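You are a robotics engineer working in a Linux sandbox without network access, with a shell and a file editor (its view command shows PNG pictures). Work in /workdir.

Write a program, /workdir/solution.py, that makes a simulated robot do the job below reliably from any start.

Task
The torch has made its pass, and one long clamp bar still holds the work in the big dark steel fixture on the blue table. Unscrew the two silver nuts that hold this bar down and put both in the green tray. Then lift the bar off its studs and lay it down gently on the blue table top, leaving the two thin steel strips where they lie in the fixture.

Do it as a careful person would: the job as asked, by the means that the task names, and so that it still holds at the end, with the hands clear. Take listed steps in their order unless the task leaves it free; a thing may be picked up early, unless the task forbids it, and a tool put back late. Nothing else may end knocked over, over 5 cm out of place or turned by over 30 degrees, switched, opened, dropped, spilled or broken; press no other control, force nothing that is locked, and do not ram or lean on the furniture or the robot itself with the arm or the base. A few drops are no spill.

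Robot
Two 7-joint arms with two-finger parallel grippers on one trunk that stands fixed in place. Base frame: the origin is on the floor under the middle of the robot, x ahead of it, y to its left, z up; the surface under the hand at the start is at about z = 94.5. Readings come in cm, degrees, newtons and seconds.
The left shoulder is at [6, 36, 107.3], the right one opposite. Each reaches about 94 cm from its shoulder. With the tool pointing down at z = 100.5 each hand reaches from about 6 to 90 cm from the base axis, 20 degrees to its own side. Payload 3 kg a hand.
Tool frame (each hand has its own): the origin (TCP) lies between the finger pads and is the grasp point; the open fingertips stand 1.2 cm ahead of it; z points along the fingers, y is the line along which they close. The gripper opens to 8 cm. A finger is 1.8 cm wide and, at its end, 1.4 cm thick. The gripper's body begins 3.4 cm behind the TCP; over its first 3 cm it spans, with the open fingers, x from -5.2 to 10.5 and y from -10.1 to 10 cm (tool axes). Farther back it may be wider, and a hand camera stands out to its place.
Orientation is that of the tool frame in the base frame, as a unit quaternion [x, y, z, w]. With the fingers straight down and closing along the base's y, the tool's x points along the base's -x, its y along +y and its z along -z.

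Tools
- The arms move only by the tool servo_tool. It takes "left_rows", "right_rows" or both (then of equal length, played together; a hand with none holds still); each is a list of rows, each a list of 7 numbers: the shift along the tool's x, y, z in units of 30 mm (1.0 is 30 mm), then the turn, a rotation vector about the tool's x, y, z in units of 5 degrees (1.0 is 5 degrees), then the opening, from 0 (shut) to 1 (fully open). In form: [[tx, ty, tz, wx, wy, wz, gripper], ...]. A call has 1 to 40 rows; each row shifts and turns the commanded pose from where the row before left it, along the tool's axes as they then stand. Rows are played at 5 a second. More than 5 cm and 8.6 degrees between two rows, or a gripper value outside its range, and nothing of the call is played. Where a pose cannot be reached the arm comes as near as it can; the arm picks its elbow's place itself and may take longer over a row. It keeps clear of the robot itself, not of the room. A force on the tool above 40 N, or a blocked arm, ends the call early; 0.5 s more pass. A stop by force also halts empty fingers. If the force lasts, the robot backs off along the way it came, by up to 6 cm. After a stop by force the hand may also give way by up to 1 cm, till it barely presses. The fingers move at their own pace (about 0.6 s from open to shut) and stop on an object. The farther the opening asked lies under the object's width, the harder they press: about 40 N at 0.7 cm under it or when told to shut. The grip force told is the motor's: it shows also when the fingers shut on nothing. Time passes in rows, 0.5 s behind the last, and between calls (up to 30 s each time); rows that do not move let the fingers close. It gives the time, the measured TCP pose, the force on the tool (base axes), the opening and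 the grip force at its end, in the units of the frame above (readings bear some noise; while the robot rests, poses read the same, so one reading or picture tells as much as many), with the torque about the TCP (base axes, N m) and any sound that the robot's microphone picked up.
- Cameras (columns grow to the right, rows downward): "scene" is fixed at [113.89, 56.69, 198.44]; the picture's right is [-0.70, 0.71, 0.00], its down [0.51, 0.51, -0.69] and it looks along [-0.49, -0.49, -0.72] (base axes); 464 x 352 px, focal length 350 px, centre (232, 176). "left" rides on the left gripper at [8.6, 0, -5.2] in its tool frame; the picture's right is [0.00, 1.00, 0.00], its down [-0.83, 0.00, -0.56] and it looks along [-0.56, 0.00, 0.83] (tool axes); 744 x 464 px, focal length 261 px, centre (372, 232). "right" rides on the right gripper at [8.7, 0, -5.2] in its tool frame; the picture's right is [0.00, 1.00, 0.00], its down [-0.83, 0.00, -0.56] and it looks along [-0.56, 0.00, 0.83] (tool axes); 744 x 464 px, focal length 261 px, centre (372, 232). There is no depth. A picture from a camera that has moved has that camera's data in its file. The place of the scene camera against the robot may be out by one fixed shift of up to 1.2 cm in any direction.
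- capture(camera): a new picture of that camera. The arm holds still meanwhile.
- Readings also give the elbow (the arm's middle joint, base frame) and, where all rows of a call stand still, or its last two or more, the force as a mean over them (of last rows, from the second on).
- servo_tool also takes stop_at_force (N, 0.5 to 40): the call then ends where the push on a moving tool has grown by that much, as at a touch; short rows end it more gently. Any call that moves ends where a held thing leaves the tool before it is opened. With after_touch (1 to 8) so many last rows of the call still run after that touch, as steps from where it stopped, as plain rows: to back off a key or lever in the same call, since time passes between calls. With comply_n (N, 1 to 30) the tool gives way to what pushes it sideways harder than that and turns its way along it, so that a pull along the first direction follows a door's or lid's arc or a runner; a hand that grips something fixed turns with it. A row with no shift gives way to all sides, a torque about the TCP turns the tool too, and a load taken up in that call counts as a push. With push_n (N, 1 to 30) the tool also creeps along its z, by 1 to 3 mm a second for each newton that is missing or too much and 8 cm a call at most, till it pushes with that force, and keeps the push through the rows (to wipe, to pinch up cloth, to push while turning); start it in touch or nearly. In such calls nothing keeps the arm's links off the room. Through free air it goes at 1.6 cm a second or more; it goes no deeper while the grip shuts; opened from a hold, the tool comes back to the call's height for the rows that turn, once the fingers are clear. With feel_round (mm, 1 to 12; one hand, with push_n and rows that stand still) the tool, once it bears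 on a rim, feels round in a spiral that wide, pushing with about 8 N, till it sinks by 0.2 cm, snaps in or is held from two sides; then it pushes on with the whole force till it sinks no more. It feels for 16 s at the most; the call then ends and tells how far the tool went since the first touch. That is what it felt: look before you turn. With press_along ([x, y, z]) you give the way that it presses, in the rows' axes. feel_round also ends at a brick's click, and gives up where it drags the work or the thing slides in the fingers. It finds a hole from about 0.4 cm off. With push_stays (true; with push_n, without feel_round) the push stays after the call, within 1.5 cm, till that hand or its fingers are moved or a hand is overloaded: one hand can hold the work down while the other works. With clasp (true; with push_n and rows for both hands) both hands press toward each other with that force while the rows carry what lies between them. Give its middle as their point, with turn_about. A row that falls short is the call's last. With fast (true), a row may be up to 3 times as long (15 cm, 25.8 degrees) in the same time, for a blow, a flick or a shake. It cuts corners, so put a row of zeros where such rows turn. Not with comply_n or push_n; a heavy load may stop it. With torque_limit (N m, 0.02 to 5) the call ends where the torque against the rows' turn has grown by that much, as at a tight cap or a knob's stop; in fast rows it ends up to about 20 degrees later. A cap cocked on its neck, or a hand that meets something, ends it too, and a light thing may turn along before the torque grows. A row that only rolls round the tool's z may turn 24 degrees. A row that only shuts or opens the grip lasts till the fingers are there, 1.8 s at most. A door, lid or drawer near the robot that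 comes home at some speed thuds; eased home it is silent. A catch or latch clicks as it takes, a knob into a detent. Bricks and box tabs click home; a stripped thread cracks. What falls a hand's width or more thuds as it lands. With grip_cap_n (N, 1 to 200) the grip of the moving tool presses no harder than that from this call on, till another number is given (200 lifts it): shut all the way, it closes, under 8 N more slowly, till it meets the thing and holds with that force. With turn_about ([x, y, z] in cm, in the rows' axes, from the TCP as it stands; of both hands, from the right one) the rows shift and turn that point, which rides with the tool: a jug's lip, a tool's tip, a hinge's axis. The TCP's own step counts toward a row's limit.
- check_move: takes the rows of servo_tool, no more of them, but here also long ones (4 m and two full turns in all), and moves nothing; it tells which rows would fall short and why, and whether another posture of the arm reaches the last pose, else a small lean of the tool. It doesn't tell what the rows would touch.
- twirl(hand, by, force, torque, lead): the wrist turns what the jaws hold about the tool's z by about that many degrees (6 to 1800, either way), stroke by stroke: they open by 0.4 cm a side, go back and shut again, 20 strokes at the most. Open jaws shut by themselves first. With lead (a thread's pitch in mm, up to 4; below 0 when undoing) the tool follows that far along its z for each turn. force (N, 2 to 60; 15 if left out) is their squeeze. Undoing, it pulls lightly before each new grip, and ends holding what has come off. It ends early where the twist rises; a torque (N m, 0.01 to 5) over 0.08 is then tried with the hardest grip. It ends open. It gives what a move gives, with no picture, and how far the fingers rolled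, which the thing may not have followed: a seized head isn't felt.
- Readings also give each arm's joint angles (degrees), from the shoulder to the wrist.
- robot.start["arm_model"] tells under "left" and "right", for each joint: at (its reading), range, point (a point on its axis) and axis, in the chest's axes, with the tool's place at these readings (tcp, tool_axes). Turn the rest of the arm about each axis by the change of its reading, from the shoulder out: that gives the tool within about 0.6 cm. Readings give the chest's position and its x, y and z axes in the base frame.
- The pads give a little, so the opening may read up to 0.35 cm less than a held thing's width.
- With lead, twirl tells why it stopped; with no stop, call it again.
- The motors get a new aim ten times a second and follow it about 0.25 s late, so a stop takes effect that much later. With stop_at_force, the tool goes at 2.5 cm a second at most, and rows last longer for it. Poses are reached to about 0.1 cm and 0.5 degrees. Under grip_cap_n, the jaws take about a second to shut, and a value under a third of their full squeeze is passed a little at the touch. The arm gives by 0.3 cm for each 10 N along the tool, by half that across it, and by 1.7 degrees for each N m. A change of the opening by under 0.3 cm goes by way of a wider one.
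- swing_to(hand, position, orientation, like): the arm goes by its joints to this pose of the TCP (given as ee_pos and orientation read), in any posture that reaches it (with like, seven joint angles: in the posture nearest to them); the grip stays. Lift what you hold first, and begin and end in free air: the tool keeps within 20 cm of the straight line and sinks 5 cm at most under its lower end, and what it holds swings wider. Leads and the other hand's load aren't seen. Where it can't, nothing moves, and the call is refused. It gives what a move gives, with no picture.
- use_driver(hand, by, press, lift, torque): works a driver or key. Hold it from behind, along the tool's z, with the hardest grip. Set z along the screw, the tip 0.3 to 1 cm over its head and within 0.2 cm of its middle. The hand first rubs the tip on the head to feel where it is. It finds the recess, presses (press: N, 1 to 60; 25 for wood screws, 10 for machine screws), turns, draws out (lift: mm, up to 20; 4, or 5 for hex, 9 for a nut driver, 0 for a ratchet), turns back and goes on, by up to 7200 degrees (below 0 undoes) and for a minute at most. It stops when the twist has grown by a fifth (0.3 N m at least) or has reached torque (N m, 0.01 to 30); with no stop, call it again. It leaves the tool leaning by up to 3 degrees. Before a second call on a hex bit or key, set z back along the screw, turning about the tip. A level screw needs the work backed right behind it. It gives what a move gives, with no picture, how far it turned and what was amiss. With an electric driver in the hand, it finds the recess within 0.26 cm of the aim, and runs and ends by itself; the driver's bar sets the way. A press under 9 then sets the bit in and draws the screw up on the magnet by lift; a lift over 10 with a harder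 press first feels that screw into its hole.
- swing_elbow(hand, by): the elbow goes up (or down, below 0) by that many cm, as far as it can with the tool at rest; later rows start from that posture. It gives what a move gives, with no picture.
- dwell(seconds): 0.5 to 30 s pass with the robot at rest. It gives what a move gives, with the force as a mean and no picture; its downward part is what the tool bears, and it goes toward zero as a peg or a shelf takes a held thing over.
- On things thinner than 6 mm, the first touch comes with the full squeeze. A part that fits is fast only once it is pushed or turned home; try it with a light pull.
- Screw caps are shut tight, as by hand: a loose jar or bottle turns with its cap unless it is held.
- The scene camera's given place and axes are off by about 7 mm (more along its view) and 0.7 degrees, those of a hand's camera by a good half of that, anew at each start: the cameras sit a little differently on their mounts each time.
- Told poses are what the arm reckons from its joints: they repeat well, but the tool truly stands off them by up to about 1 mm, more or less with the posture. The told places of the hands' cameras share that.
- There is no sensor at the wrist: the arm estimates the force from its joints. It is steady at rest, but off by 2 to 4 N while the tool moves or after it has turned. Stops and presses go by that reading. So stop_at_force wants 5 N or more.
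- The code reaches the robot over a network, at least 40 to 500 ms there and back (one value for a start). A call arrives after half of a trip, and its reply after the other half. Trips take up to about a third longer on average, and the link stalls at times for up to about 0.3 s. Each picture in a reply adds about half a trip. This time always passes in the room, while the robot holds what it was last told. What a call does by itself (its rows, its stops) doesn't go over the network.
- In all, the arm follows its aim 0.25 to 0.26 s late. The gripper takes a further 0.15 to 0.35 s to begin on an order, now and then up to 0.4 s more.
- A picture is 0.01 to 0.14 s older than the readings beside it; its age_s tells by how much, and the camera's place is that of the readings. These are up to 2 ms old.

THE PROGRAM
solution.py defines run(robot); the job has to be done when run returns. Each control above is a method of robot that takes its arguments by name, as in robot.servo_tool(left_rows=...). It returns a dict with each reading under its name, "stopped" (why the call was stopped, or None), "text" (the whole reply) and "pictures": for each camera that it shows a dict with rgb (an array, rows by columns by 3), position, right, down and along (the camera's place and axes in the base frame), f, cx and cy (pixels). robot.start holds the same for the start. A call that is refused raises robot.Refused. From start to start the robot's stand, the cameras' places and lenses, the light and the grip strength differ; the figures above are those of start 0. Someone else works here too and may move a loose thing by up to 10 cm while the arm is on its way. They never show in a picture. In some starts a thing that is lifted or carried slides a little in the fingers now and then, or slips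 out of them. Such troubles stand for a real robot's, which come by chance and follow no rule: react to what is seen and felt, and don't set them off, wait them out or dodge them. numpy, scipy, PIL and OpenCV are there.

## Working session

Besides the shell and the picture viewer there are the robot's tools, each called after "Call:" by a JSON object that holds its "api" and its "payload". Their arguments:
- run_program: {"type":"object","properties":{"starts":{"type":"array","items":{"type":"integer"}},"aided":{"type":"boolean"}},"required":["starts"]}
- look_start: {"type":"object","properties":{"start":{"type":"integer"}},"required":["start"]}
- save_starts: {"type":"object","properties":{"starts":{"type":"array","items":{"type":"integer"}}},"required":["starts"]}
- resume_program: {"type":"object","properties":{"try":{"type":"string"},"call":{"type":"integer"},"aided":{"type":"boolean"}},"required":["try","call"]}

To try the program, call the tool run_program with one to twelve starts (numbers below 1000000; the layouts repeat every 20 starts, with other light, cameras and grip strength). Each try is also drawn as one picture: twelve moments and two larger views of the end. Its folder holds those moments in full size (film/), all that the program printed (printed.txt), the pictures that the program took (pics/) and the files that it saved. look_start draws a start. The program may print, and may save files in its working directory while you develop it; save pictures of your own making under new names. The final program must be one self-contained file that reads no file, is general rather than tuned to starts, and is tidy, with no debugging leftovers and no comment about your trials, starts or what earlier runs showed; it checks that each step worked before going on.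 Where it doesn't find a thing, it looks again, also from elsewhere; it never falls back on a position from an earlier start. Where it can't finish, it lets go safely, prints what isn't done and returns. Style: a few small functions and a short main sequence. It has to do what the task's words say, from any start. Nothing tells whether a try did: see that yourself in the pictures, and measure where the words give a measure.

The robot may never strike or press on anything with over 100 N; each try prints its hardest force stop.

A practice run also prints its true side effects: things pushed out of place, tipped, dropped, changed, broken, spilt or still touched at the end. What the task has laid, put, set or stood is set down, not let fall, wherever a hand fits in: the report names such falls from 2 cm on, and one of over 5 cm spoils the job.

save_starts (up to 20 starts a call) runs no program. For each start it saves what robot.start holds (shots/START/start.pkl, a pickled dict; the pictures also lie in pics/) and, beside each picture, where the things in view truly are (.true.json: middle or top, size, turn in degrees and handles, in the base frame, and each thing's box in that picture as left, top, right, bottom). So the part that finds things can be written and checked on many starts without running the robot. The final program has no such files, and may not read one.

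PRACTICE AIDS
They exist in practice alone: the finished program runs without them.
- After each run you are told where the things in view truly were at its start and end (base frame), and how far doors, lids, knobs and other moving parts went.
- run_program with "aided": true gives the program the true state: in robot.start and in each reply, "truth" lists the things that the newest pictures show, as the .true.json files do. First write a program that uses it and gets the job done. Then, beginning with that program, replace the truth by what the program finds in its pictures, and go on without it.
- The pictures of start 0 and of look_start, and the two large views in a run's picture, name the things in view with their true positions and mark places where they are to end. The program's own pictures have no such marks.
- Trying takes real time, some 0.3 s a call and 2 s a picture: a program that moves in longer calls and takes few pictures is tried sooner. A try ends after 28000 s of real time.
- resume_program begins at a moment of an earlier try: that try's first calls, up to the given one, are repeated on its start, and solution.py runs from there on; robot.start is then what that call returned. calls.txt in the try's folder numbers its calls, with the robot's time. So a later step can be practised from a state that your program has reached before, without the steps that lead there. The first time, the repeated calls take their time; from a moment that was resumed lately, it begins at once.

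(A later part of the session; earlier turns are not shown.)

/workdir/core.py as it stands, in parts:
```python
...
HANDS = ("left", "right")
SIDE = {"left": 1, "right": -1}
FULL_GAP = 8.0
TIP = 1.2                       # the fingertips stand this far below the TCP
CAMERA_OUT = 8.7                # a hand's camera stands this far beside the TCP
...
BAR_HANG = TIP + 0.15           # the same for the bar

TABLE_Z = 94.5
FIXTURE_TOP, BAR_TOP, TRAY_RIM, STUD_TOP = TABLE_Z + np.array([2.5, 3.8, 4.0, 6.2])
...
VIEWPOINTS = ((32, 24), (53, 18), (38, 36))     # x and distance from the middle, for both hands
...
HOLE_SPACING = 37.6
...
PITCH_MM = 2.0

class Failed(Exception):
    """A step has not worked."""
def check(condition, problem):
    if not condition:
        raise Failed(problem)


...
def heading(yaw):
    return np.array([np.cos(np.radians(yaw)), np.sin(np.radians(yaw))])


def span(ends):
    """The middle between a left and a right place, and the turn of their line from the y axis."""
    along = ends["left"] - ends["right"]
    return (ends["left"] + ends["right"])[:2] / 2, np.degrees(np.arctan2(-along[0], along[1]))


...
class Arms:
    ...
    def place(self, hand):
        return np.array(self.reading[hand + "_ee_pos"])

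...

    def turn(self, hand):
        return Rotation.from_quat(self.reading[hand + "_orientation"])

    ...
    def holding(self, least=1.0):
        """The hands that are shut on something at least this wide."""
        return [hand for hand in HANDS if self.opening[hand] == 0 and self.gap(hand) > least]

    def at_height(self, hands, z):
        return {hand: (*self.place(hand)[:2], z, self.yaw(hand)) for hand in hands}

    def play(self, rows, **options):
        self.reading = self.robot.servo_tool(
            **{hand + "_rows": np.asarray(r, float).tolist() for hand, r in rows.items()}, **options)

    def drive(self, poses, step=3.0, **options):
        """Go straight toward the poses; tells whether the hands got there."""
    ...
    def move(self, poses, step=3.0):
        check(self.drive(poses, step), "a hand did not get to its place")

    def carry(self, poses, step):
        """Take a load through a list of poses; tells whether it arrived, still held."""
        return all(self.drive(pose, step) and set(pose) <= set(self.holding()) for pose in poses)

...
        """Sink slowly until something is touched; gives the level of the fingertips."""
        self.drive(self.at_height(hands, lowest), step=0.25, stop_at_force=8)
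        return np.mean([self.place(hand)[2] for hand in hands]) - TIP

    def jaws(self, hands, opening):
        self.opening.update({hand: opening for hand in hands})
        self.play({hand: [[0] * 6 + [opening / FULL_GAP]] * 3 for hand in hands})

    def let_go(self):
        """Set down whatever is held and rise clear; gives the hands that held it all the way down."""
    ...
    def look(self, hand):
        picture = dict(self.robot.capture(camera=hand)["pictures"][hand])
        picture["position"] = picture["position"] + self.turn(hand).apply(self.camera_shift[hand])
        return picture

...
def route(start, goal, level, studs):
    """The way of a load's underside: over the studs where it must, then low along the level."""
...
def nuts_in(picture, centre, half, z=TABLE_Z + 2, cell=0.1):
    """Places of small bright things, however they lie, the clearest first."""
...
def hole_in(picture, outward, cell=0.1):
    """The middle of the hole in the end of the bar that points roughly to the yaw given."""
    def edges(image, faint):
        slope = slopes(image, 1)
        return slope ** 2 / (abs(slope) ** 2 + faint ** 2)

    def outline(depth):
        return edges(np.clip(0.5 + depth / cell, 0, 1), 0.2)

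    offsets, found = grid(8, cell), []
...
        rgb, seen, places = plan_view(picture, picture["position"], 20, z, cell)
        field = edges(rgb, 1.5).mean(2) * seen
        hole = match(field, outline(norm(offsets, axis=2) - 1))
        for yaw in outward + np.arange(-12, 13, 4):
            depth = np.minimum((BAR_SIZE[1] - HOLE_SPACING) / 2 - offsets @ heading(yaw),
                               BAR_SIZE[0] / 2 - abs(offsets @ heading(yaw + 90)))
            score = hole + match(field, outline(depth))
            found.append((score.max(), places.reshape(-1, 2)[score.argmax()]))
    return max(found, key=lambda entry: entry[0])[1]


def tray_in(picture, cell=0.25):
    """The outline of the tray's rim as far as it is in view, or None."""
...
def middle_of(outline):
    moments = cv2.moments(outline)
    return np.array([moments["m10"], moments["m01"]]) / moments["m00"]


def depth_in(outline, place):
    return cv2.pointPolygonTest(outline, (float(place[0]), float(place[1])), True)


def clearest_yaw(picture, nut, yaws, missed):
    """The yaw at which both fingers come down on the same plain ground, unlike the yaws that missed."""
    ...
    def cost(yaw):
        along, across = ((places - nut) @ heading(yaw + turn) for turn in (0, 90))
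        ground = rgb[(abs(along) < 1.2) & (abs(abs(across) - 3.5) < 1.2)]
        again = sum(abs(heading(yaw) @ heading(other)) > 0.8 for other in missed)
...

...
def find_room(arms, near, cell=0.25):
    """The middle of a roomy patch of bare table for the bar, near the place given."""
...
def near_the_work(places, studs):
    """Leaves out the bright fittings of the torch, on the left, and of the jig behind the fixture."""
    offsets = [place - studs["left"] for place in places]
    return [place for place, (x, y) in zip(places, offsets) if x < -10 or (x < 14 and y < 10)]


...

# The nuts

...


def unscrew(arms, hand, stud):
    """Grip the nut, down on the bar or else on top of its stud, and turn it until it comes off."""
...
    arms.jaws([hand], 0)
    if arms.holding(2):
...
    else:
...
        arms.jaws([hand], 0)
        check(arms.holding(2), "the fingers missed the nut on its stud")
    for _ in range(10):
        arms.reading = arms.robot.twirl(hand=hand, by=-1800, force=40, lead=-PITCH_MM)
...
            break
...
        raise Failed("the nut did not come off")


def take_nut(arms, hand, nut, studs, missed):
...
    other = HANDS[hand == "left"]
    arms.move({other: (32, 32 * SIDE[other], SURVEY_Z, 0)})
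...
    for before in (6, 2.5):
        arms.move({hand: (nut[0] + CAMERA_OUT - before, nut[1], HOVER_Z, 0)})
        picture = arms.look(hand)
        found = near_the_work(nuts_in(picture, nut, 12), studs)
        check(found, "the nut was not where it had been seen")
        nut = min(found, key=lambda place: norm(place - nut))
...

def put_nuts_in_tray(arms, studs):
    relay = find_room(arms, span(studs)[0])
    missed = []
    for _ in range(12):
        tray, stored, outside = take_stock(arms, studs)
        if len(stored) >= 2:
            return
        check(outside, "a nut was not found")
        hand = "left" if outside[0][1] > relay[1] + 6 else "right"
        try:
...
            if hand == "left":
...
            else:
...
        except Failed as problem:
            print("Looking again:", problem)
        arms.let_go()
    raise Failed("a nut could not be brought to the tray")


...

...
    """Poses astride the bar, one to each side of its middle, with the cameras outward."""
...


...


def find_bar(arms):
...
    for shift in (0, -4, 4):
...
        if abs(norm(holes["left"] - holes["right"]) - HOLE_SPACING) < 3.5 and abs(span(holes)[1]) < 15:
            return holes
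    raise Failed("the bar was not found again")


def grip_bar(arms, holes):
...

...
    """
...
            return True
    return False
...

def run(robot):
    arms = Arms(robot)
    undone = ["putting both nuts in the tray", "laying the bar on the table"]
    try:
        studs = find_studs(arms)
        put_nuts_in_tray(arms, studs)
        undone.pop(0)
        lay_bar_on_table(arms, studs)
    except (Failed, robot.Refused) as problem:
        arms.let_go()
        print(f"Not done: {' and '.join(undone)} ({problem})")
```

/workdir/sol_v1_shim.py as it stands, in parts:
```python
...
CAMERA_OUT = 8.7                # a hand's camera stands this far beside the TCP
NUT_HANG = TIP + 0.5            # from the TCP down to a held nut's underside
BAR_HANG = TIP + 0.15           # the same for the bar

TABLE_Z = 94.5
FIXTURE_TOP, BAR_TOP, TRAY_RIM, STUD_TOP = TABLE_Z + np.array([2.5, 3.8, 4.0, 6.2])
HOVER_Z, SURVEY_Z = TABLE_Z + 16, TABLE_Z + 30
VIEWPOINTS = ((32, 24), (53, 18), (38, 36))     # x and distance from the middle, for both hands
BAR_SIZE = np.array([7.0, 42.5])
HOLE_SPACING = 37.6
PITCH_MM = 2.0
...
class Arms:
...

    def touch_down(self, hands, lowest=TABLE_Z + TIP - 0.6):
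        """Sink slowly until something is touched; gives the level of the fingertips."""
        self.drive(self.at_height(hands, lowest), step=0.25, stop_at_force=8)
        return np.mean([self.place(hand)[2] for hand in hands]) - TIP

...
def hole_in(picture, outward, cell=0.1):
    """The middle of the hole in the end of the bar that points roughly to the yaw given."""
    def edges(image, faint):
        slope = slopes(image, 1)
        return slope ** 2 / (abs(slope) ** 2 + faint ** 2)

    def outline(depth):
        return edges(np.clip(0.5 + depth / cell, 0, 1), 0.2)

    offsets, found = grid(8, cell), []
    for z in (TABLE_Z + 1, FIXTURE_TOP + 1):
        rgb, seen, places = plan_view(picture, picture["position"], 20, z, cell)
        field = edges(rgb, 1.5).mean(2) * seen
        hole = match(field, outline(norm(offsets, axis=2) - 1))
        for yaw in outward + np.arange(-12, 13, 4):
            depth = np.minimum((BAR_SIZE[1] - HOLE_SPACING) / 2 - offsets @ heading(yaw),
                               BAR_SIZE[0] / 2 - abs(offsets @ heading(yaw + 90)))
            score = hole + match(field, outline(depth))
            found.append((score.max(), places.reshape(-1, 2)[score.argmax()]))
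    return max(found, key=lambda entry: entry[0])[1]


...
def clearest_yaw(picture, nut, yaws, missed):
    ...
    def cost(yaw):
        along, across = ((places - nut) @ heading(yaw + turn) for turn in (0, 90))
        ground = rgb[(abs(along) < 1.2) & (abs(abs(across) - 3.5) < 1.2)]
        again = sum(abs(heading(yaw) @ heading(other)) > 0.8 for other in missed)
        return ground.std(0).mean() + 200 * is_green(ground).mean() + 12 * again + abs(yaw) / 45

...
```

```bash
cd /workdir && python - <<'EOF'
s=open('core.py').read()
def rep(a,b):
    global s
    assert s.count(a)==1,(a,s.count(a)); s=s.replace(a,b)
def between(a,b,new):
    global s
    i=s.index(a); j=s.index(b,i); s=s[:i]+new+s[j:]
rep('''NUT_HANG = TIP + 0.5            # from the TCP down to a held nut's underside
BAR_HANG = TIP + 0.15           # the same for the bar
''','''NUT_HANG = TIP + 0.36           # the TCP's height over the ground of a nut gripped just above its flange
BAR_HANG = TIP + 0.15           # the same for the bar
''')
rep('''HOVER_Z, SURVEY_Z = TABLE_Z + 16, TABLE_Z + 30
''','''LOWEST_Z, HOVER_Z, SURVEY_Z = TABLE_Z + np.array([0.6, 16, 30])
''')
rep("lowest=TABLE_Z + TIP - 0.6","lowest=LOWEST_Z")
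rep("+ abs(yaw) / 45","+ abs(yaw) / 15")
rep('''    def turn(self, hand):
''','''    def middle(self):
        return (self.place("left") + self.place("right"))[:2] / 2

    def turn(self, hand):
''')
between('def find_bar(arms):','# The nuts','')
between('def unscrew(arms','def put_nuts_in_tray','''def break_loose(arms, hand):
    """Turn the nut with the fingertips pressed on its flange, as the jaws alone may slip round it."""
    press, turn = np.array([0, 0, 0.125, 0, 0, 0, 0]), np.array([0, 0, 0, 0, 0, -1, 0])
    arms.play({hand: [press] * 3 + [turn] * 24 + [-press] * 3})
    check(not arms.reading["stopped"], "the nut could not be loosened")


def unscrew(arms, hand, stud):
    """Grip the nut, down on the bar or else on top of its stud, and turn it until it comes off."""
    arms.move({hand: (*stud, HOVER_Z, -60)})
    arms.move({hand: (*stud, STUD_TOP + TIP, -60)})
    arms.move({hand: (*stud, arms.touch_down([hand], BAR_TOP) + NUT_HANG, -60)})
    arms.jaws([hand], 0)
    if arms.holding(2):
        break_loose(arms, hand)
    else:
        arms.jaws([hand], NUT_OPENING)
        arms.move({hand: (*stud, STUD_TOP + NUT_HANG, -60)})
        arms.jaws([hand], 0)
        check(arms.holding(2), "the fingers missed the nut on its stud")
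    for _ in range(10):
        arms.reading = arms.robot.twirl(hand=hand, by=-1800, force=40, lead=-PITCH_MM)
        if arms.reading["stopped"]:
            break
    if "come off" not in (arms.reading["stopped"] or ""):
        arms.jaws([hand], NUT_OPENING)
        raise Failed("the nut did not come off")


def take_nut(arms, hand, nut, studs, missed):
    """Look closely, then unscrew the nut or pick it up; gives how far its underside hangs below the TCP."""
    other = HANDS[hand == "left"]
    arms.move({other: (32, 32 * SIDE[other], SURVEY_Z, 0)})
    arms.opening[hand] = NUT_OPENING
    for before in (6, 2.5):
        arms.move({hand: (nut[0] + CAMERA_OUT - before, nut[1], HOVER_Z, 0)})
        picture = arms.look(hand)
        found = near_the_work(nuts_in(picture, nut, 12), studs)
        check(found, "the nut was not where it had been seen")
        nut = min(found, key=lambda place: norm(place - nut))
    if norm(nut - studs[hand]) < 1.2:
        unscrew(arms, hand, studs[hand])
        return max(arms.place(hand)[2] - STUD_TOP - 0.3, NUT_HANG)
    yaw = clearest_yaw(picture, nut, -SIDE[hand] * np.arange(-30, 150, 15), missed)
    arms.move({hand: (*nut, HOVER_Z, yaw)})
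    arms.move({hand: (*nut, STUD_TOP + TIP + 0.5, yaw)})
    arms.move({hand: (*nut, arms.touch_down([hand]) + NUT_HANG, yaw)})
    arms.jaws([hand], 0)
    if not arms.holding():
        missed.append(yaw)
        raise Failed("the fingers missed the nut")
    return NUT_HANG


def carry_nut(arms, hand, hang, goal, studs):
    *lifts, last = route(arms.place(hand)[:2], goal, TRAY_RIM + 1, studs)
    poses = [(*place, arms.yaw(hand)) for place in lifts] + [(*last, 0)]
    check(arms.carry([{hand: np.add(pose, [0, 0, hang, 0])} for pose in poses], 2), "the nut was lost on its way")


def carry_to_tray(arms, hang, tray, stored, studs):
    """Bring the right hand's nut over a free half of the tray, following the tray if it has moved."""
    half = np.array([0, 4 if stored and stored[0][1] < middle_of(tray)[1] else -4])
    for _ in range(4):
        carry_nut(arms, "right", hang, middle_of(tray) + half, studs)
        tray = tray_in(arms.look("right"))
        check(tray is not None, "the tray was not where it had been seen")
        if depth_in(tray, arms.place("right")) > 5.5:
            return
    raise Failed("the nut could not be brought over the tray")


''')
rep('''            take_nut(arms, hand, outside[0], studs, missed)
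            if hand == "left":
                carry_nut(arms, hand, relay, studs)
            else:
                carry_to_tray(arms, tray, stored, studs)
''','''            hang = take_nut(arms, hand, outside[0], studs, missed)
            if hand == "left":
                carry_nut(arms, hand, hang, relay, studs)
            else:
                carry_to_tray(arms, hang, tray, stored, studs)
''')
rep('''HOLE_SPACING = 37.6
''','''HOLE_SPACING = 37.6
BAR_GRIP = 13                   # from the bar's middle to each hand
NUT_OPENING = 5.5
''')
between('def on_bar(','def run(robot)','''def on_bar(hands, middle, turn, z):
    """Poses astride the bar, one to each side of its middle, with the cameras outward."""
    return {h: (*(middle + BAR_GRIP * SIDE[h] * heading(turn + 90)), z, turn - 90 * SIDE[h]) for h in hands}


def off_bar(arms):
    """The hands that do not have the bar's width between their fingers."""
    return [hand for hand in HANDS if hand not in arms.holding(BAR_SIZE[0] - 2)]


def find_bar(arms):
    """The bar's two holes: each empty hand looks for the one at its end, round about where it is."""
    middle, empty = arms.middle(), off_bar(arms)
    holes = {h: arms.place(h)[:2] - (HOLE_SPACING / 2 - BAR_GRIP) * heading(arms.yaw(h)) for h in HANDS}
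    arms.jaws(empty, FULL_GAP)
    for shift in (0, -4, 4):
        arms.drive(arms.at_height(empty, HOVER_Z + 2))
        arms.drive(on_bar(empty, middle + [shift, 0], 0, HOVER_Z + 2 + abs(shift)))
        holes.update({hand: hole_in(arms.look(hand), 90 * SIDE[hand]) for hand in empty})
        if abs(norm(holes["left"] - holes["right"]) - HOLE_SPACING) < 3.5 and abs(span(holes)[1]) < 15:
            return holes
    raise Failed("the bar was not found again")


def grip_bar(arms, holes):
    """Bring the empty hands down astride the bar and shut them; tells whether both hands then hold it.

    An end that has sunk out of one hand may lie on a stud, so it is first sought just below the other hand.
    """
    empty = off_bar(arms)
    arms.opening.update({hand: FULL_GAP for hand in empty})
    arms.drive(on_bar(empty, *span(holes), HOVER_Z + 2))
    arms.drive(on_bar(empty, *span(holes), STUD_TOP + 3))
    for lowest in [arms.place(hand)[2] - 1.3 for hand in HANDS if hand not in empty] + [LOWEST_Z]:
        arms.jaws(empty, FULL_GAP)
        for hand in empty:
            arms.drive(arms.at_height([hand], arms.touch_down([hand], lowest) + BAR_HANG))
        arms.jaws(empty, 0)
        if not off_bar(arms):
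            return True
    return False


def carry_bar(arms, goal, studs):
    grips = {h: (*(arms.place(h)[:2] - arms.middle()), BAR_HANG, arms.yaw(h)) for h in HANDS}
    way = route(arms.middle(), goal, FIXTURE_TOP + 0.7, studs)
    if not arms.carry([{h: np.add((*place, 0), grips[h]) for h in HANDS} for place in way], 0.9):
        print("Looking again: the bar slipped or was held up on its way")


def ease_bar_forward(arms):
    """Draw a bar that cannot be gripped toward the robot, off whatever it leans on."""
    print("Looking again: the fingers missed the bar")
    arms.drive({h: (*(arms.place(h) - [3.5, 0, 0]), arms.yaw(h)) for h in HANDS}, 0.3, stop_at_force=25)


def lies_on_table(arms, holes):
    """Feel with shut fingers whether the bar lies flat on the table."""
    arms.jaws(HANDS, 0)
    arms.drive(on_bar(HANDS, *span(holes), STUD_TOP + 3))
    level = arms.touch_down(HANDS)
    arms.drive(arms.at_height(HANDS, HOVER_Z + 2))
    return abs(level - TABLE_Z - BAR_THICKNESS) < 0.5


def lay_bar_on_table(arms, studs):
    goal, holes = find_room(arms, span(studs)[0]), studs
    for _ in range(8):
        gripped = grip_bar(arms, holes)
        if gripped:
            carry_bar(arms, goal, studs)
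        else:
            ease_bar_forward(arms)
        one_end_held = gripped and len(off_bar(arms)) == 1
        set_down = not one_end_held and len(arms.let_go()) == 2
        holes = find_bar(arms)
        if (set_down or not gripped) and lies_on_table(arms, holes):
            return
    raise Failed("the bar could not be brought to the table")


''')
rep('''BAR_SIZE = np.array([7.0, 42.5])
''','''BAR_SIZE, BAR_THICKNESS = np.array([7.0, 42.5]), 1.0
''')
rep("for z in (TABLE_Z + 1, FIXTURE_TOP + 1):","for z in np.array([TABLE_Z, FIXTURE_TOP, STUD_TOP - 0.5]) + BAR_THICKNESS:")
open('core.py','w').write(s)
EOF
python -c "import core" && python e6.py | tail -2; sed -n '168,184p' runs/008_start20/calls.txt; sed -n '98,112p' runs/008_start22/calls.txt
```

```text
170 0.16983318328857422
[ 0.2 -0.7] [0.  0.6] [ 0.1 -0.6] [0.1 0.6] [-0.1 -0.2] [-0.3  0.6] [-0.1 -0. ] [-0.3  0.5] [0.1 0.5] [0.  0.1] [0.2 0.5] [0.1 0. ] [0.2 0.1] [0.  0.4] [0.2 0.1] [-0.   0.3] [-0.2 -0.3] [-0.4  0.1] [-0.8 -0.5] [-0.7  1.4] [ 0.2 -0.5] [-0.1  0.1] [ 0.2 -0.5] [-0.   0.1] [-0.1 -0.6] [-0.3  0.3] 0.46509695053100586
168 1843.4 s capture
169 1843.6 s capture
170 1844.7 s servo_tool
171 1845.7 s servo_tool
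172 1845.8 s capture
173 1846.0 s capture
174 1849.4 s servo_tool
175 1850.8 s servo_tool
176 1856.4 s servo_tool
177 1857.2 s servo_tool
178 1858.9 s servo_tool
179 1860.5 s servo_tool
180 1862.5 s servo_tool
181 1864.7 s servo_tool
182 1867.2 s servo_tool
183 1868.5 s servo_tool
184 1870.3 s servo_tool
98 902.6 s servo_tool
99 904.4 s servo_tool
100 906.5 s servo_tool
101 908.5 s servo_tool
102 908.9 s capture
103 909.4 s capture
104 910.9 s servo_tool
105 911.9 s servo_tool
106 912.3 s capture
107 912.8 s capture
108 916.7 s servo_tool
109 918.3 s servo_tool
110 924.1 s servo_tool
111 925.1 s servo_tool
112 927.0 s servo_tool
```

```bash
cd /workdir && ls && wc -l core.py && cat core.py
```

```text
core.py
core_draft.py
det.py
det2.py
det3.py
devlib.py
e3.py
e4.py
e5.py
e6.py
lib0.py
m0.png
m1.png
mont.py
mp.py
pics
pv.py
runs
shim.py
shots
show.py
sol_v1_shim.py
solution.py
start0
t_drop.py
t_torque.py
z.py
549 core.py
"""Put the clamp bar's two nuts in the green tray, then lay the bar on the blue table.

Each hand unscrews the nut on its own side. The left hand cannot reach the tray, so it
sets its nut on the table for the right one. Both hands together carry the bar.
Lengths are in cm, angles in degrees and forces in N, all in the base frame.
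"""
import itertools

import cv2
import numpy as np
from numpy.linalg import norm
from scipy.spatial.transform import Rotation

HANDS = ("left", "right")
SIDE = {"left": 1, "right": -1}
FULL_GAP = 8.0
TIP = 1.2                       # the fingertips stand this far below the TCP
CAMERA_OUT = 8.7                # a hand's camera stands this far beside the TCP
NUT_HANG = TIP + 0.36           # the TCP's height over the ground of a nut gripped just above its flange
BAR_HANG = TIP + 0.15           # the same for the bar

TABLE_Z = 94.5
FIXTURE_TOP, BAR_TOP, TRAY_RIM, STUD_TOP = TABLE_Z + np.array([2.5, 3.8, 4.0, 6.2])
LOWEST_Z, HOVER_Z, SURVEY_Z = TABLE_Z + np.array([0.6, 16, 30])
VIEWPOINTS = ((32, 24), (53, 18), (38, 36))     # x and distance from the middle, for both hands
BAR_SIZE, BAR_THICKNESS = np.array([7.0, 42.5]), 1.0
HOLE_SPACING = 37.6
BAR_GRIP = 13                   # from the bar's middle to each hand
NUT_OPENING = 5.5
PITCH_MM = 2.0


class Failed(Exception):
    """A step has not worked."""


def check(condition, problem):
    if not condition:
        raise Failed(problem)


def upright(yaw):
    return Rotation.from_euler("z", yaw, degrees=True) * Rotation.from_quat([0, 1, 0, 0])


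def heading(yaw):
    return np.array([np.cos(np.radians(yaw)), np.sin(np.radians(yaw))])


def span(ends):
    """The middle between a left and a right place, and the turn of their line from the y axis."""
    along = ends["left"] - ends["right"]
    return (ends["left"] + ends["right"])[:2] / 2, np.degrees(np.arctan2(-along[0], along[1]))


# Motion

class Arms:
    """Both hands, held upright and driven to poses {hand: (x, y, z, yaw)}."""

    def __init__(self, robot):
        self.robot, self.reading = robot, robot.start
        self.opening = {hand: FULL_GAP for hand in HANDS}
        self.camera_shift = {hand: np.zeros(3) for hand in HANDS}

    def place(self, hand):
        return np.array(self.reading[hand + "_ee_pos"])

    def middle(self):
        return (self.place("left") + self.place("right"))[:2] / 2

    def turn(self, hand):
        return Rotation.from_quat(self.reading[hand + "_orientation"])

    def yaw(self, hand):
        """The hand's yaw, counted within the range of its wrist."""
        x, y, _ = self.turn(hand).apply([-1, 0, 0])
        middle = -60 * SIDE[hand]
        return middle + (np.degrees(np.arctan2(y, x)) - middle + 180) % 360 - 180

    def gap(self, hand):
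        return self.reading[hand + "_finger_gap"]

    def holding(self, least=1.0):
        """The hands that are shut on something at least this wide."""
        return [hand for hand in HANDS if self.opening[hand] == 0 and self.gap(hand) > least]

    def at_height(self, hands, z):
        return {hand: (*self.place(hand)[:2], z, self.yaw(hand)) for hand in hands}

    def play(self, rows, **options):
        self.reading = self.robot.servo_tool(
            **{hand + "_rows": np.asarray(r, float).tolist() for hand, r in rows.items()}, **options)

    def drive(self, poses, step=3.0, **options):
        """Go straight toward the poses; tells whether the hands got there."""
        ways = {h: np.subtract(pose, [*self.place(h), self.yaw(h)]) for h, pose in poses.items()}
        leans = {h: (upright(self.yaw(h)).inv() * self.turn(h)).as_rotvec() for h in poses}
        need = max(max(norm(way[:3]) / step, norm([way[3], *np.degrees(leans[h])]) / 7) for h, way in ways.items())
        count = int(np.clip(np.ceil(need), 1, 40))
        rows = {}
        for hand, way in ways.items():
            turns = [upright(self.yaw(hand) + part * way[3]) * Rotation.from_rotvec((1 - part) * leans[hand])
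                     for part in np.linspace(0, 1, count + 1)]
            rows[hand] = [[*a.inv().apply(way[:3] / count) / 3, *(a.inv() * b).as_rotvec(degrees=True) / 5,
                           self.opening[hand] / FULL_GAP] for a, b in zip(turns, turns[1:])]
        self.play(rows, **options)
        if not self.reading["stopped"]:
            return all(norm(self.place(hand) - pose[:3]) < 1 for hand, pose in poses.items())
        if self.holding():
            self.jaws(self.holding(), 0)    # fingers that have lost their load take a moment to shut
        return False

    def move(self, poses, step=3.0):
        check(self.drive(poses, step), "a hand did not get to its place")

    def carry(self, poses, step):
        """Take a load through a list of poses; tells whether it arrived, still held."""
        return all(self.drive(pose, step) and set(pose) <= set(self.holding()) for pose in poses)

    def touch_down(self, hands, lowest=LOWEST_Z):
        """Sink slowly until something is touched; gives the level of the fingertips."""
        self.drive(self.at_height(hands, lowest), step=0.25, stop_at_force=8)
        return np.mean([self.place(hand)[2] for hand in hands]) - TIP

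    def jaws(self, hands, opening):
        self.opening.update({hand: opening for hand in hands})
        self.play({hand: [[0] * 6 + [opening / FULL_GAP]] * 3 for hand in hands})

    def let_go(self):
        """Set down whatever is held and rise clear; gives the hands that held it all the way down."""
        held = self.holding()
        while held:
            self.touch_down(held)
            before, held = held, self.holding()
            if held == before:
                self.jaws(held, min(self.gap(held[0]) + 2, FULL_GAP))
                break
        low = [hand for hand in HANDS if self.place(hand)[2] < HOVER_Z - 1]
        if low:
            self.drive(self.at_height(low, HOVER_Z))
        return held

    def look(self, hand):
        picture = dict(self.robot.capture(camera=hand)["pictures"][hand])
        picture["position"] = picture["position"] + self.turn(hand).apply(self.camera_shift[hand])
        return picture

    def survey(self, x, y):
        self.drive(self.at_height(HANDS, SURVEY_Z))
        self.drive({hand: (x, y * SIDE[hand], SURVEY_Z, 0) for hand in HANDS})
        return {hand: self.look(hand) for hand in HANDS}


def route(start, goal, level, studs):
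    """The way of a load's underside: over the studs where it must, then low along the level."""
    front = span(studs)[0][0] - 6
    if start[0] < front + 0.5:
        return [(*start, level), (*goal, level)]
    high = STUD_TOP + 0.7
    return [(*start, high), (front, start[1], high), (front, start[1], level), (*goal, level)]


# Pictures

def plan_view(picture, centre, half, z, cell):
    """The picture as seen from straight above on the level z: colours, what is in view, places."""
    xs, ys = (c + cell * np.arange(-round(half / cell), round(half / cell) + 1) for c in centre[:2])
    places = np.stack(np.meshgrid(xs, ys, [z], indexing="ij"), -1)[:, :, 0]
    rays = places - picture["position"]
    scale = picture["f"] / np.maximum(rays @ picture["along"], 1e-3)
    u = (picture["cx"] - 0.5 + scale * (rays @ picture["right"])).astype("f4")
    v = (picture["cy"] - 0.5 + scale * (rays @ picture["down"])).astype("f4")
    height, width = picture["rgb"].shape[:2]
    seen = (u >= 0) & (u <= width - 1) & (v >= 0) & (v <= height - 1)
    rgb = cv2.remap(picture["rgb"], u, v, cv2.INTER_LINEAR, borderMode=cv2.BORDER_REPLICATE)
    return rgb.astype("f4"), seen, places[..., :2]


def grid(half, cell):
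    """The offsets of a square filter's cells from its middle."""
    n = round(half / cell)
    return np.moveaxis(np.mgrid[-n:n + 1, -n:n + 1], 0, -1) * cell


def slopes(image, blur):
    """The gradient of an image, as complex numbers x + iy."""
    along_x, along_y = np.gradient(cv2.GaussianBlur(image, (0, 0), blur), axis=(0, 1))
    return along_x + 1j * along_y


def match(field, pattern):
    """How well a field of directions agrees with a pattern, at each place; 1 at the best."""
    return sum(cv2.filter2D(part(field).astype("f4"), -1, part(pattern).astype("f4"), borderType=cv2.BORDER_CONSTANT)
               for part in (np.real, np.imag)) / abs(pattern).sum()


def is_blue(rgb):
    r, g, b = np.moveaxis(rgb, -1, 0)
    return (b > 1.5 * r + 15) & (b > g)


def is_green(rgb):
    r, g, b = np.moveaxis(rgb, -1, 0)
    return (g > 1.25 * r + 5) & (g > 1.05 * b)


def nuts_in(picture, centre, half, z=TABLE_Z + 2, cell=0.1):
    """Places of small bright things, however they lie, the clearest first."""
    ahead_of_fingers = dict(picture, rgb=picture["rgb"][:round(picture["cy"] + 0.19 * picture["f"])])
    rgb, seen, places = plan_view(ahead_of_fingers, centre, half, z, cell)
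    grey = cv2.GaussianBlur(rgb.min(2), (0, 0), 1)
    line = np.ones((round(4.4 / cell) | 1, 1), "u1")
    ground = np.max([cv2.morphologyEx(grey, cv2.MORPH_OPEN, kernel) for kernel in (line, line.T)], axis=0)
    disc = (norm(grid(1.7, cell), axis=2) <= 1.7).astype("f4")
    score = cv2.filter2D(np.clip(grey - ground - 45, 0, 60) * seen, -1, disc / disc.sum())
    score = cv2.GaussianBlur(score, (0, 0), 0.3 / cell)
    peaks = (score == cv2.dilate(score, np.ones(grid(2.2, cell).shape[:2], "u1"))) & (score > 5)
    return list(places[peaks][np.argsort(-score[peaks])])


def stud_in(picture, near, cell=0.04):
    """The middle of the stud's dark end within its bright nut, or None."""
    rgb, seen, places = plan_view(picture, near, 4, STUD_TOP - 0.5, cell)
    grey = cv2.GaussianBlur(rgb.min(2), (0, 0), 0.1 / cell)
    slope = slopes(grey - cv2.GaussianBlur(grey, (0, 0), 0.4 / cell), 0.1) / cell
    offsets = grid(1.3, cell) @ [1, 1j]
    score = np.max([match(seen * slope / np.hypot(abs(slope), 100),
                          np.exp(1j * np.angle(offsets) - 0.5 * ((abs(offsets) - radius) / 0.08) ** 2))
                    for radius in (0.7, 0.8, 0.9)], axis=0)
    return places.reshape(-1, 2)[score.argmax()] if score.max() > 0.42 else None


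def hole_in(picture, outward, cell=0.1):
    """The middle of the hole in the end of the bar that points roughly to the yaw given."""
    def edges(image, faint):
        slope = slopes(image, 1)
        return slope ** 2 / (abs(slope) ** 2 + faint ** 2)

    def outline(depth):
        return edges(np.clip(0.5 + depth / cell, 0, 1), 0.2)

    offsets, found = grid(8, cell), []
    for z in np.array([TABLE_Z, FIXTURE_TOP, STUD_TOP - 0.5]) + BAR_THICKNESS:
        rgb, seen, places = plan_view(picture, picture["position"], 20, z, cell)
        field = edges(rgb, 1.5).mean(2) * seen
        hole = match(field, outline(norm(offsets, axis=2) - 1))
        for yaw in outward + np.arange(-12, 13, 4):
            depth = np.minimum((BAR_SIZE[1] - HOLE_SPACING) / 2 - offsets @ heading(yaw),
                               BAR_SIZE[0] / 2 - abs(offsets @ heading(yaw + 90)))
            score = hole + match(field, outline(depth))
            found.append((score.max(), places.reshape(-1, 2)[score.argmax()]))
    return max(found, key=lambda entry: entry[0])[1]


def tray_in(picture, cell=0.25):
    """The outline of the tray's rim as far as it is in view, or None."""
    rgb, seen, places = plan_view(picture, picture["position"], 60, TRAY_RIM, cell)
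    green = cv2.morphologyEx((is_green(rgb) & seen).astype("u1"), cv2.MORPH_OPEN, np.ones((5, 5), "u1"))
    _, labels, stats, _ = cv2.connectedComponentsWithStats(green)
    areas = stats[1:, cv2.CC_STAT_AREA] * cell ** 2
    if areas.max(initial=0) < 60:
        return None
    return cv2.convexHull(places[labels == 1 + areas.argmax()].astype("f4"))


def middle_of(outline):
    moments = cv2.moments(outline)
    return np.array([moments["m10"], moments["m01"]]) / moments["m00"]


def depth_in(outline, place):
    return cv2.pointPolygonTest(outline, (float(place[0]), float(place[1])), True)


def clearest_yaw(picture, nut, yaws, missed):
    """The yaw at which both fingers come down on the same plain ground, unlike the yaws that missed."""
    rgb, _, places = plan_view(picture, nut, 5.5, TABLE_Z + 2, 0.1)

    def cost(yaw):
        along, across = ((places - nut) @ heading(yaw + turn) for turn in (0, 90))
        ground = rgb[(abs(along) < 1.2) & (abs(abs(across) - 3.5) < 1.2)]
        again = sum(abs(heading(yaw) @ heading(other)) > 0.8 for other in missed)
        return ground.std(0).mean() + 200 * is_green(ground).mean() + 12 * again + abs(yaw) / 15

    return min(yaws, key=cost)


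# Finding things

def find_studs(arms):
    for viewpoint in VIEWPOINTS[1:] + VIEWPOINTS[:1]:
        pictures = arms.survey(*viewpoint)
        found = [nuts_in(p, p["position"] + [12, 0, 0], 24, BAR_TOP + 0.7) for p in pictures.values()]
        for left, right in itertools.product(*found):
            if norm(left - right - [0, HOLE_SPACING]) < 5:
                studs = centre_on_studs(arms, {"left": left, "right": right})
                if studs:
                    return studs
    raise Failed("the two nuts on the bar were not found")


def centre_on_studs(arms, rough):
    """Look down on each stud from opposite sides, which cancels and reveals the camera's mounting error."""
    sights = {hand: [] for hand in HANDS}
    for turn in (0, 180):
        arms.move({h: (*(rough[h] + 7 * heading(turn)), BAR_TOP + 11, -SIDE[h] * turn) for h in HANDS})
        for hand in HANDS:
            sights[hand].append(stud_in(arms.look(hand), rough[hand]))
            if sights[hand][-1] is None:
                return None
    studs = {hand: np.mean(sights[hand], axis=0) for hand in HANDS}
    if abs(norm(studs["left"] - studs["right"]) - HOLE_SPACING) > 1:
        return None
    for hand in HANDS:
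        arms.camera_shift[hand] += arms.turn(hand).inv().apply([*(studs[hand] - sights[hand][1]), 0])
    return studs


def find_room(arms, near, cell=0.25):
    """The middle of a roomy patch of bare table for the bar, near the place given."""
    blue = False
    for viewpoint in VIEWPOINTS:
        for picture in arms.survey(*viewpoint).values():
            rgb, seen, places = plan_view(picture, near, 60, TABLE_Z, cell)
            blue = blue | (is_blue(rgb) & seen)
        bare = cv2.morphologyEx(blue.astype("u1"), cv2.MORPH_CLOSE, np.ones((5, 5), "u1"))
        fits = cv2.erode(bare, np.ones(np.round(BAR_SIZE / cell).astype(int), "u1"), borderValue=0)
        room = cv2.distanceTransform(fits, cv2.DIST_L2, 5) * cell * (places[..., 0] < near[0])
        if room.max() > 2.5:
            merit = np.where(room > 2.5, 4 * np.minimum(room, 6) - norm(places - near, axis=2), -np.inf)
            return places.reshape(-1, 2)[merit.argmax()]
    raise Failed("no room for the bar was found on the table")


def near_the_work(places, studs):
    """Leaves out the bright fittings of the torch, on the left, and of the jig behind the fixture."""
    offsets = [place - studs["left"] for place in places]
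    return [place for place, (x, y) in zip(places, offsets) if x < -10 or (x < 14 and y < 10)]


def take_stock(arms, studs):
    """The tray's outline, the nuts in it and the nuts outside it, those on the right first."""
    tray, stored, outside = None, [], []
    for viewpoint in VIEWPOINTS:
        pictures = arms.survey(*viewpoint)
        tray = tray_in(pictures["right"]) if tray is None else tray
        if tray is None:
            continue
        for picture in pictures.values():
            nuts = near_the_work(nuts_in(picture, picture["position"] + [18, 0, 0], 36), studs)
            stored = max(stored, [nut for nut in nuts if depth_in(tray, nut) > 1.2], key=len)
            outside += [nut for nut in nuts
                        if depth_in(tray, nut) <= 1.2 and all(norm(nut - other) > 6 for other in outside)]
        if len(stored) + len(outside) >= 2:
            break
    check(tray is not None, "the tray was not found")
    return tray, stored, sorted(outside, key=lambda nut: nut[1])


# The nuts

def break_loose(arms, hand):
    """Turn the nut with the fingertips pressed on its flange, as the jaws alone may slip round it."""
    press, turn = np.array([0, 0, 0.125, 0, 0, 0, 0]), np.array([0, 0, 0, 0, 0, -1, 0])
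    arms.play({hand: [press] * 3 + [turn] * 24 + [-press] * 3})
    check(not arms.reading["stopped"], "the nut could not be loosened")


def unscrew(arms, hand, stud):
    """Grip the nut, down on the bar or else on top of its stud, and turn it until it comes off."""
    arms.move({hand: (*stud, HOVER_Z, -60)})
    arms.move({hand: (*stud, STUD_TOP + TIP, -60)})
    arms.move({hand: (*stud, arms.touch_down([hand], BAR_TOP) + NUT_HANG, -60)})
    arms.jaws([hand], 0)
    if arms.holding(2):
        break_loose(arms, hand)
    else:
        arms.jaws([hand], NUT_OPENING)
        arms.move({hand: (*stud, STUD_TOP + NUT_HANG, -60)})
        arms.jaws([hand], 0)
        check(arms.holding(2), "the fingers missed the nut on its stud")
    for _ in range(10):
        arms.reading = arms.robot.twirl(hand=hand, by=-1800, force=40, lead=-PITCH_MM)
        if arms.reading["stopped"]:
            break
    if "come off" not in (arms.reading["stopped"] or ""):
        arms.jaws([hand], NUT_OPENING)
        raise Failed("the nut did not come off")


def take_nut(arms, hand, nut, studs, missed):
    """Look closely, then unscrew the nut or pick it up; gives how far its underside hangs below the TCP."""
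    other = HANDS[hand == "left"]
    arms.move({other: (32, 32 * SIDE[other], SURVEY_Z, 0)})
    arms.opening[hand] = NUT_OPENING
    for before in (6, 2.5):
        arms.move({hand: (nut[0] + CAMERA_OUT - before, nut[1], HOVER_Z, 0)})
        picture = arms.look(hand)
        found = near_the_work(nuts_in(picture, nut, 12), studs)
        check(found, "the nut was not where it had been seen")
        nut = min(found, key=lambda place: norm(place - nut))
    if norm(nut - studs[hand]) < 1.2:
        unscrew(arms, hand, studs[hand])
        return max(arms.place(hand)[2] - STUD_TOP - 0.3, NUT_HANG)
    yaw = clearest_yaw(picture, nut, -SIDE[hand] * np.arange(-30, 150, 15), missed)
    arms.move({hand: (*nut, HOVER_Z, yaw)})
    arms.move({hand: (*nut, STUD_TOP + TIP + 0.5, yaw)})
    arms.move({hand: (*nut, arms.touch_down([hand]) + NUT_HANG, yaw)})
    arms.jaws([hand], 0)
    if not arms.holding():
        missed.append(yaw)
        raise Failed("the fingers missed the nut")
    return NUT_HANG


def carry_nut(arms, hand, hang, goal, studs):
    *lifts, last = route(arms.place(hand)[:2], goal, TRAY_RIM + 1, studs)
    poses = [(*place, arms.yaw(hand)) for place in lifts] + [(*last, 0)]
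    check(arms.carry([{hand: np.add(pose, [0, 0, hang, 0])} for pose in poses], 2), "the nut was lost on its way")


def carry_to_tray(arms, hang, tray, stored, studs):
    """Bring the right hand's nut over a free half of the tray, following the tray if it has moved."""
    half = np.array([0, 4 if stored and stored[0][1] < middle_of(tray)[1] else -4])
    for _ in range(4):
        carry_nut(arms, "right", hang, middle_of(tray) + half, studs)
        tray = tray_in(arms.look("right"))
        check(tray is not None, "the tray was not where it had been seen")
        if depth_in(tray, arms.place("right")) > 5.5:
            return
    raise Failed("the nut could not be brought over the tray")


def put_nuts_in_tray(arms, studs):
    relay = find_room(arms, span(studs)[0])
    missed = []
    for _ in range(12):
        tray, stored, outside = take_stock(arms, studs)
        if len(stored) >= 2:
            return
        check(outside, "a nut was not found")
        hand = "left" if outside[0][1] > relay[1] + 6 else "right"
        try:
            hang = take_nut(arms, hand, outside[0], studs, missed)
            if hand == "left":
                carry_nut(arms, hand, hang, relay, studs)
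            else:
                carry_to_tray(arms, hang, tray, stored, studs)
        except Failed as problem:
            print("Looking again:", problem)
        arms.let_go()
    raise Failed("a nut could not be brought to the tray")


# The bar

def on_bar(hands, middle, turn, z):
    """Poses astride the bar, one to each side of its middle, with the cameras outward."""
    return {h: (*(middle + BAR_GRIP * SIDE[h] * heading(turn + 90)), z, turn - 90 * SIDE[h]) for h in hands}


def off_bar(arms):
    """The hands that do not have the bar's width between their fingers."""
    return [hand for hand in HANDS if hand not in arms.holding(BAR_SIZE[0] - 2)]


def find_bar(arms):
    """The bar's two holes: each empty hand looks for the one at its end, round about where it is."""
    middle, empty = arms.middle(), off_bar(arms)
    holes = {h: arms.place(h)[:2] - (HOLE_SPACING / 2 - BAR_GRIP) * heading(arms.yaw(h)) for h in HANDS}
    arms.jaws(empty, FULL_GAP)
    for shift in (0, -4, 4):
        arms.drive(arms.at_height(empty, HOVER_Z + 2))
        arms.drive(on_bar(empty, middle + [shift, 0], 0, HOVER_Z + 2 + abs(shift)))
        holes.update({hand: hole_in(arms.look(hand), 90 * SIDE[hand]) for hand in empty})
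        if abs(norm(holes["left"] - holes["right"]) - HOLE_SPACING) < 3.5 and abs(span(holes)[1]) < 15:
            return holes
    raise Failed("the bar was not found again")


def grip_bar(arms, holes):
    """Bring the empty hands down astride the bar and shut them; tells whether both hands then hold it.

    An end that has sunk out of one hand may lie on a stud, so it is first sought just below the other hand.
    """
    empty = off_bar(arms)
    arms.opening.update({hand: FULL_GAP for hand in empty})
    arms.drive(on_bar(empty, *span(holes), HOVER_Z + 2))
    arms.drive(on_bar(empty, *span(holes), STUD_TOP + 3))
    for lowest in [arms.place(hand)[2] - 1.3 for hand in HANDS if hand not in empty] + [LOWEST_Z]:
        arms.jaws(empty, FULL_GAP)
        for hand in empty:
            arms.drive(arms.at_height([hand], arms.touch_down([hand], lowest) + BAR_HANG))
        arms.jaws(empty, 0)
        if not off_bar(arms):
            return True
    return False


def carry_bar(arms, goal, studs):
    grips = {h: (*(arms.place(h)[:2] - arms.middle()), BAR_HANG, arms.yaw(h)) for h in HANDS}
    way = route(arms.middle(), goal, FIXTURE_TOP + 0.7, studs)
    if not arms.carry([{h: np.add((*place, 0), grips[h]) for h in HANDS} for place in way], 0.9):
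        print("Looking again: the bar slipped or was held up on its way")


def ease_bar_forward(arms):
    """Draw a bar that cannot be gripped toward the robot, off whatever it leans on."""
    print("Looking again: the fingers missed the bar")
    arms.drive({h: (*(arms.place(h) - [3.5, 0, 0]), arms.yaw(h)) for h in HANDS}, 0.3, stop_at_force=25)


def lies_on_table(arms, holes):
    """Feel with shut fingers whether the bar lies flat on the table."""
    arms.jaws(HANDS, 0)
    arms.drive(on_bar(HANDS, *span(holes), STUD_TOP + 3))
    level = arms.touch_down(HANDS)
    arms.drive(arms.at_height(HANDS, HOVER_Z + 2))
    return abs(level - TABLE_Z - BAR_THICKNESS) < 0.5


def lay_bar_on_table(arms, studs):
    goal, holes = find_room(arms, span(studs)[0]), studs
    for _ in range(8):
        gripped = grip_bar(arms, holes)
        if gripped:
            carry_bar(arms, goal, studs)
        else:
            ease_bar_forward(arms)
        one_end_held = gripped and len(off_bar(arms)) == 1
        set_down = not one_end_held and len(arms.let_go()) == 2
        holes = find_bar(arms)
        if (set_down or not gripped) and lies_on_table(arms, holes):
            return
    raise Failed("the bar could not be brought to the table")


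def run(robot):
    arms = Arms(robot)
    undone = ["putting both nuts in the tray", "laying the bar on the table"]
    try:
        studs = find_studs(arms)
        put_nuts_in_tray(arms, studs)
        undone.pop(0)
        lay_bar_on_table(arms, studs)
    except (Failed, robot.Refused) as problem:
        arms.let_go()
        print(f"Not done: {' and '.join(undone)} ({problem})")
```

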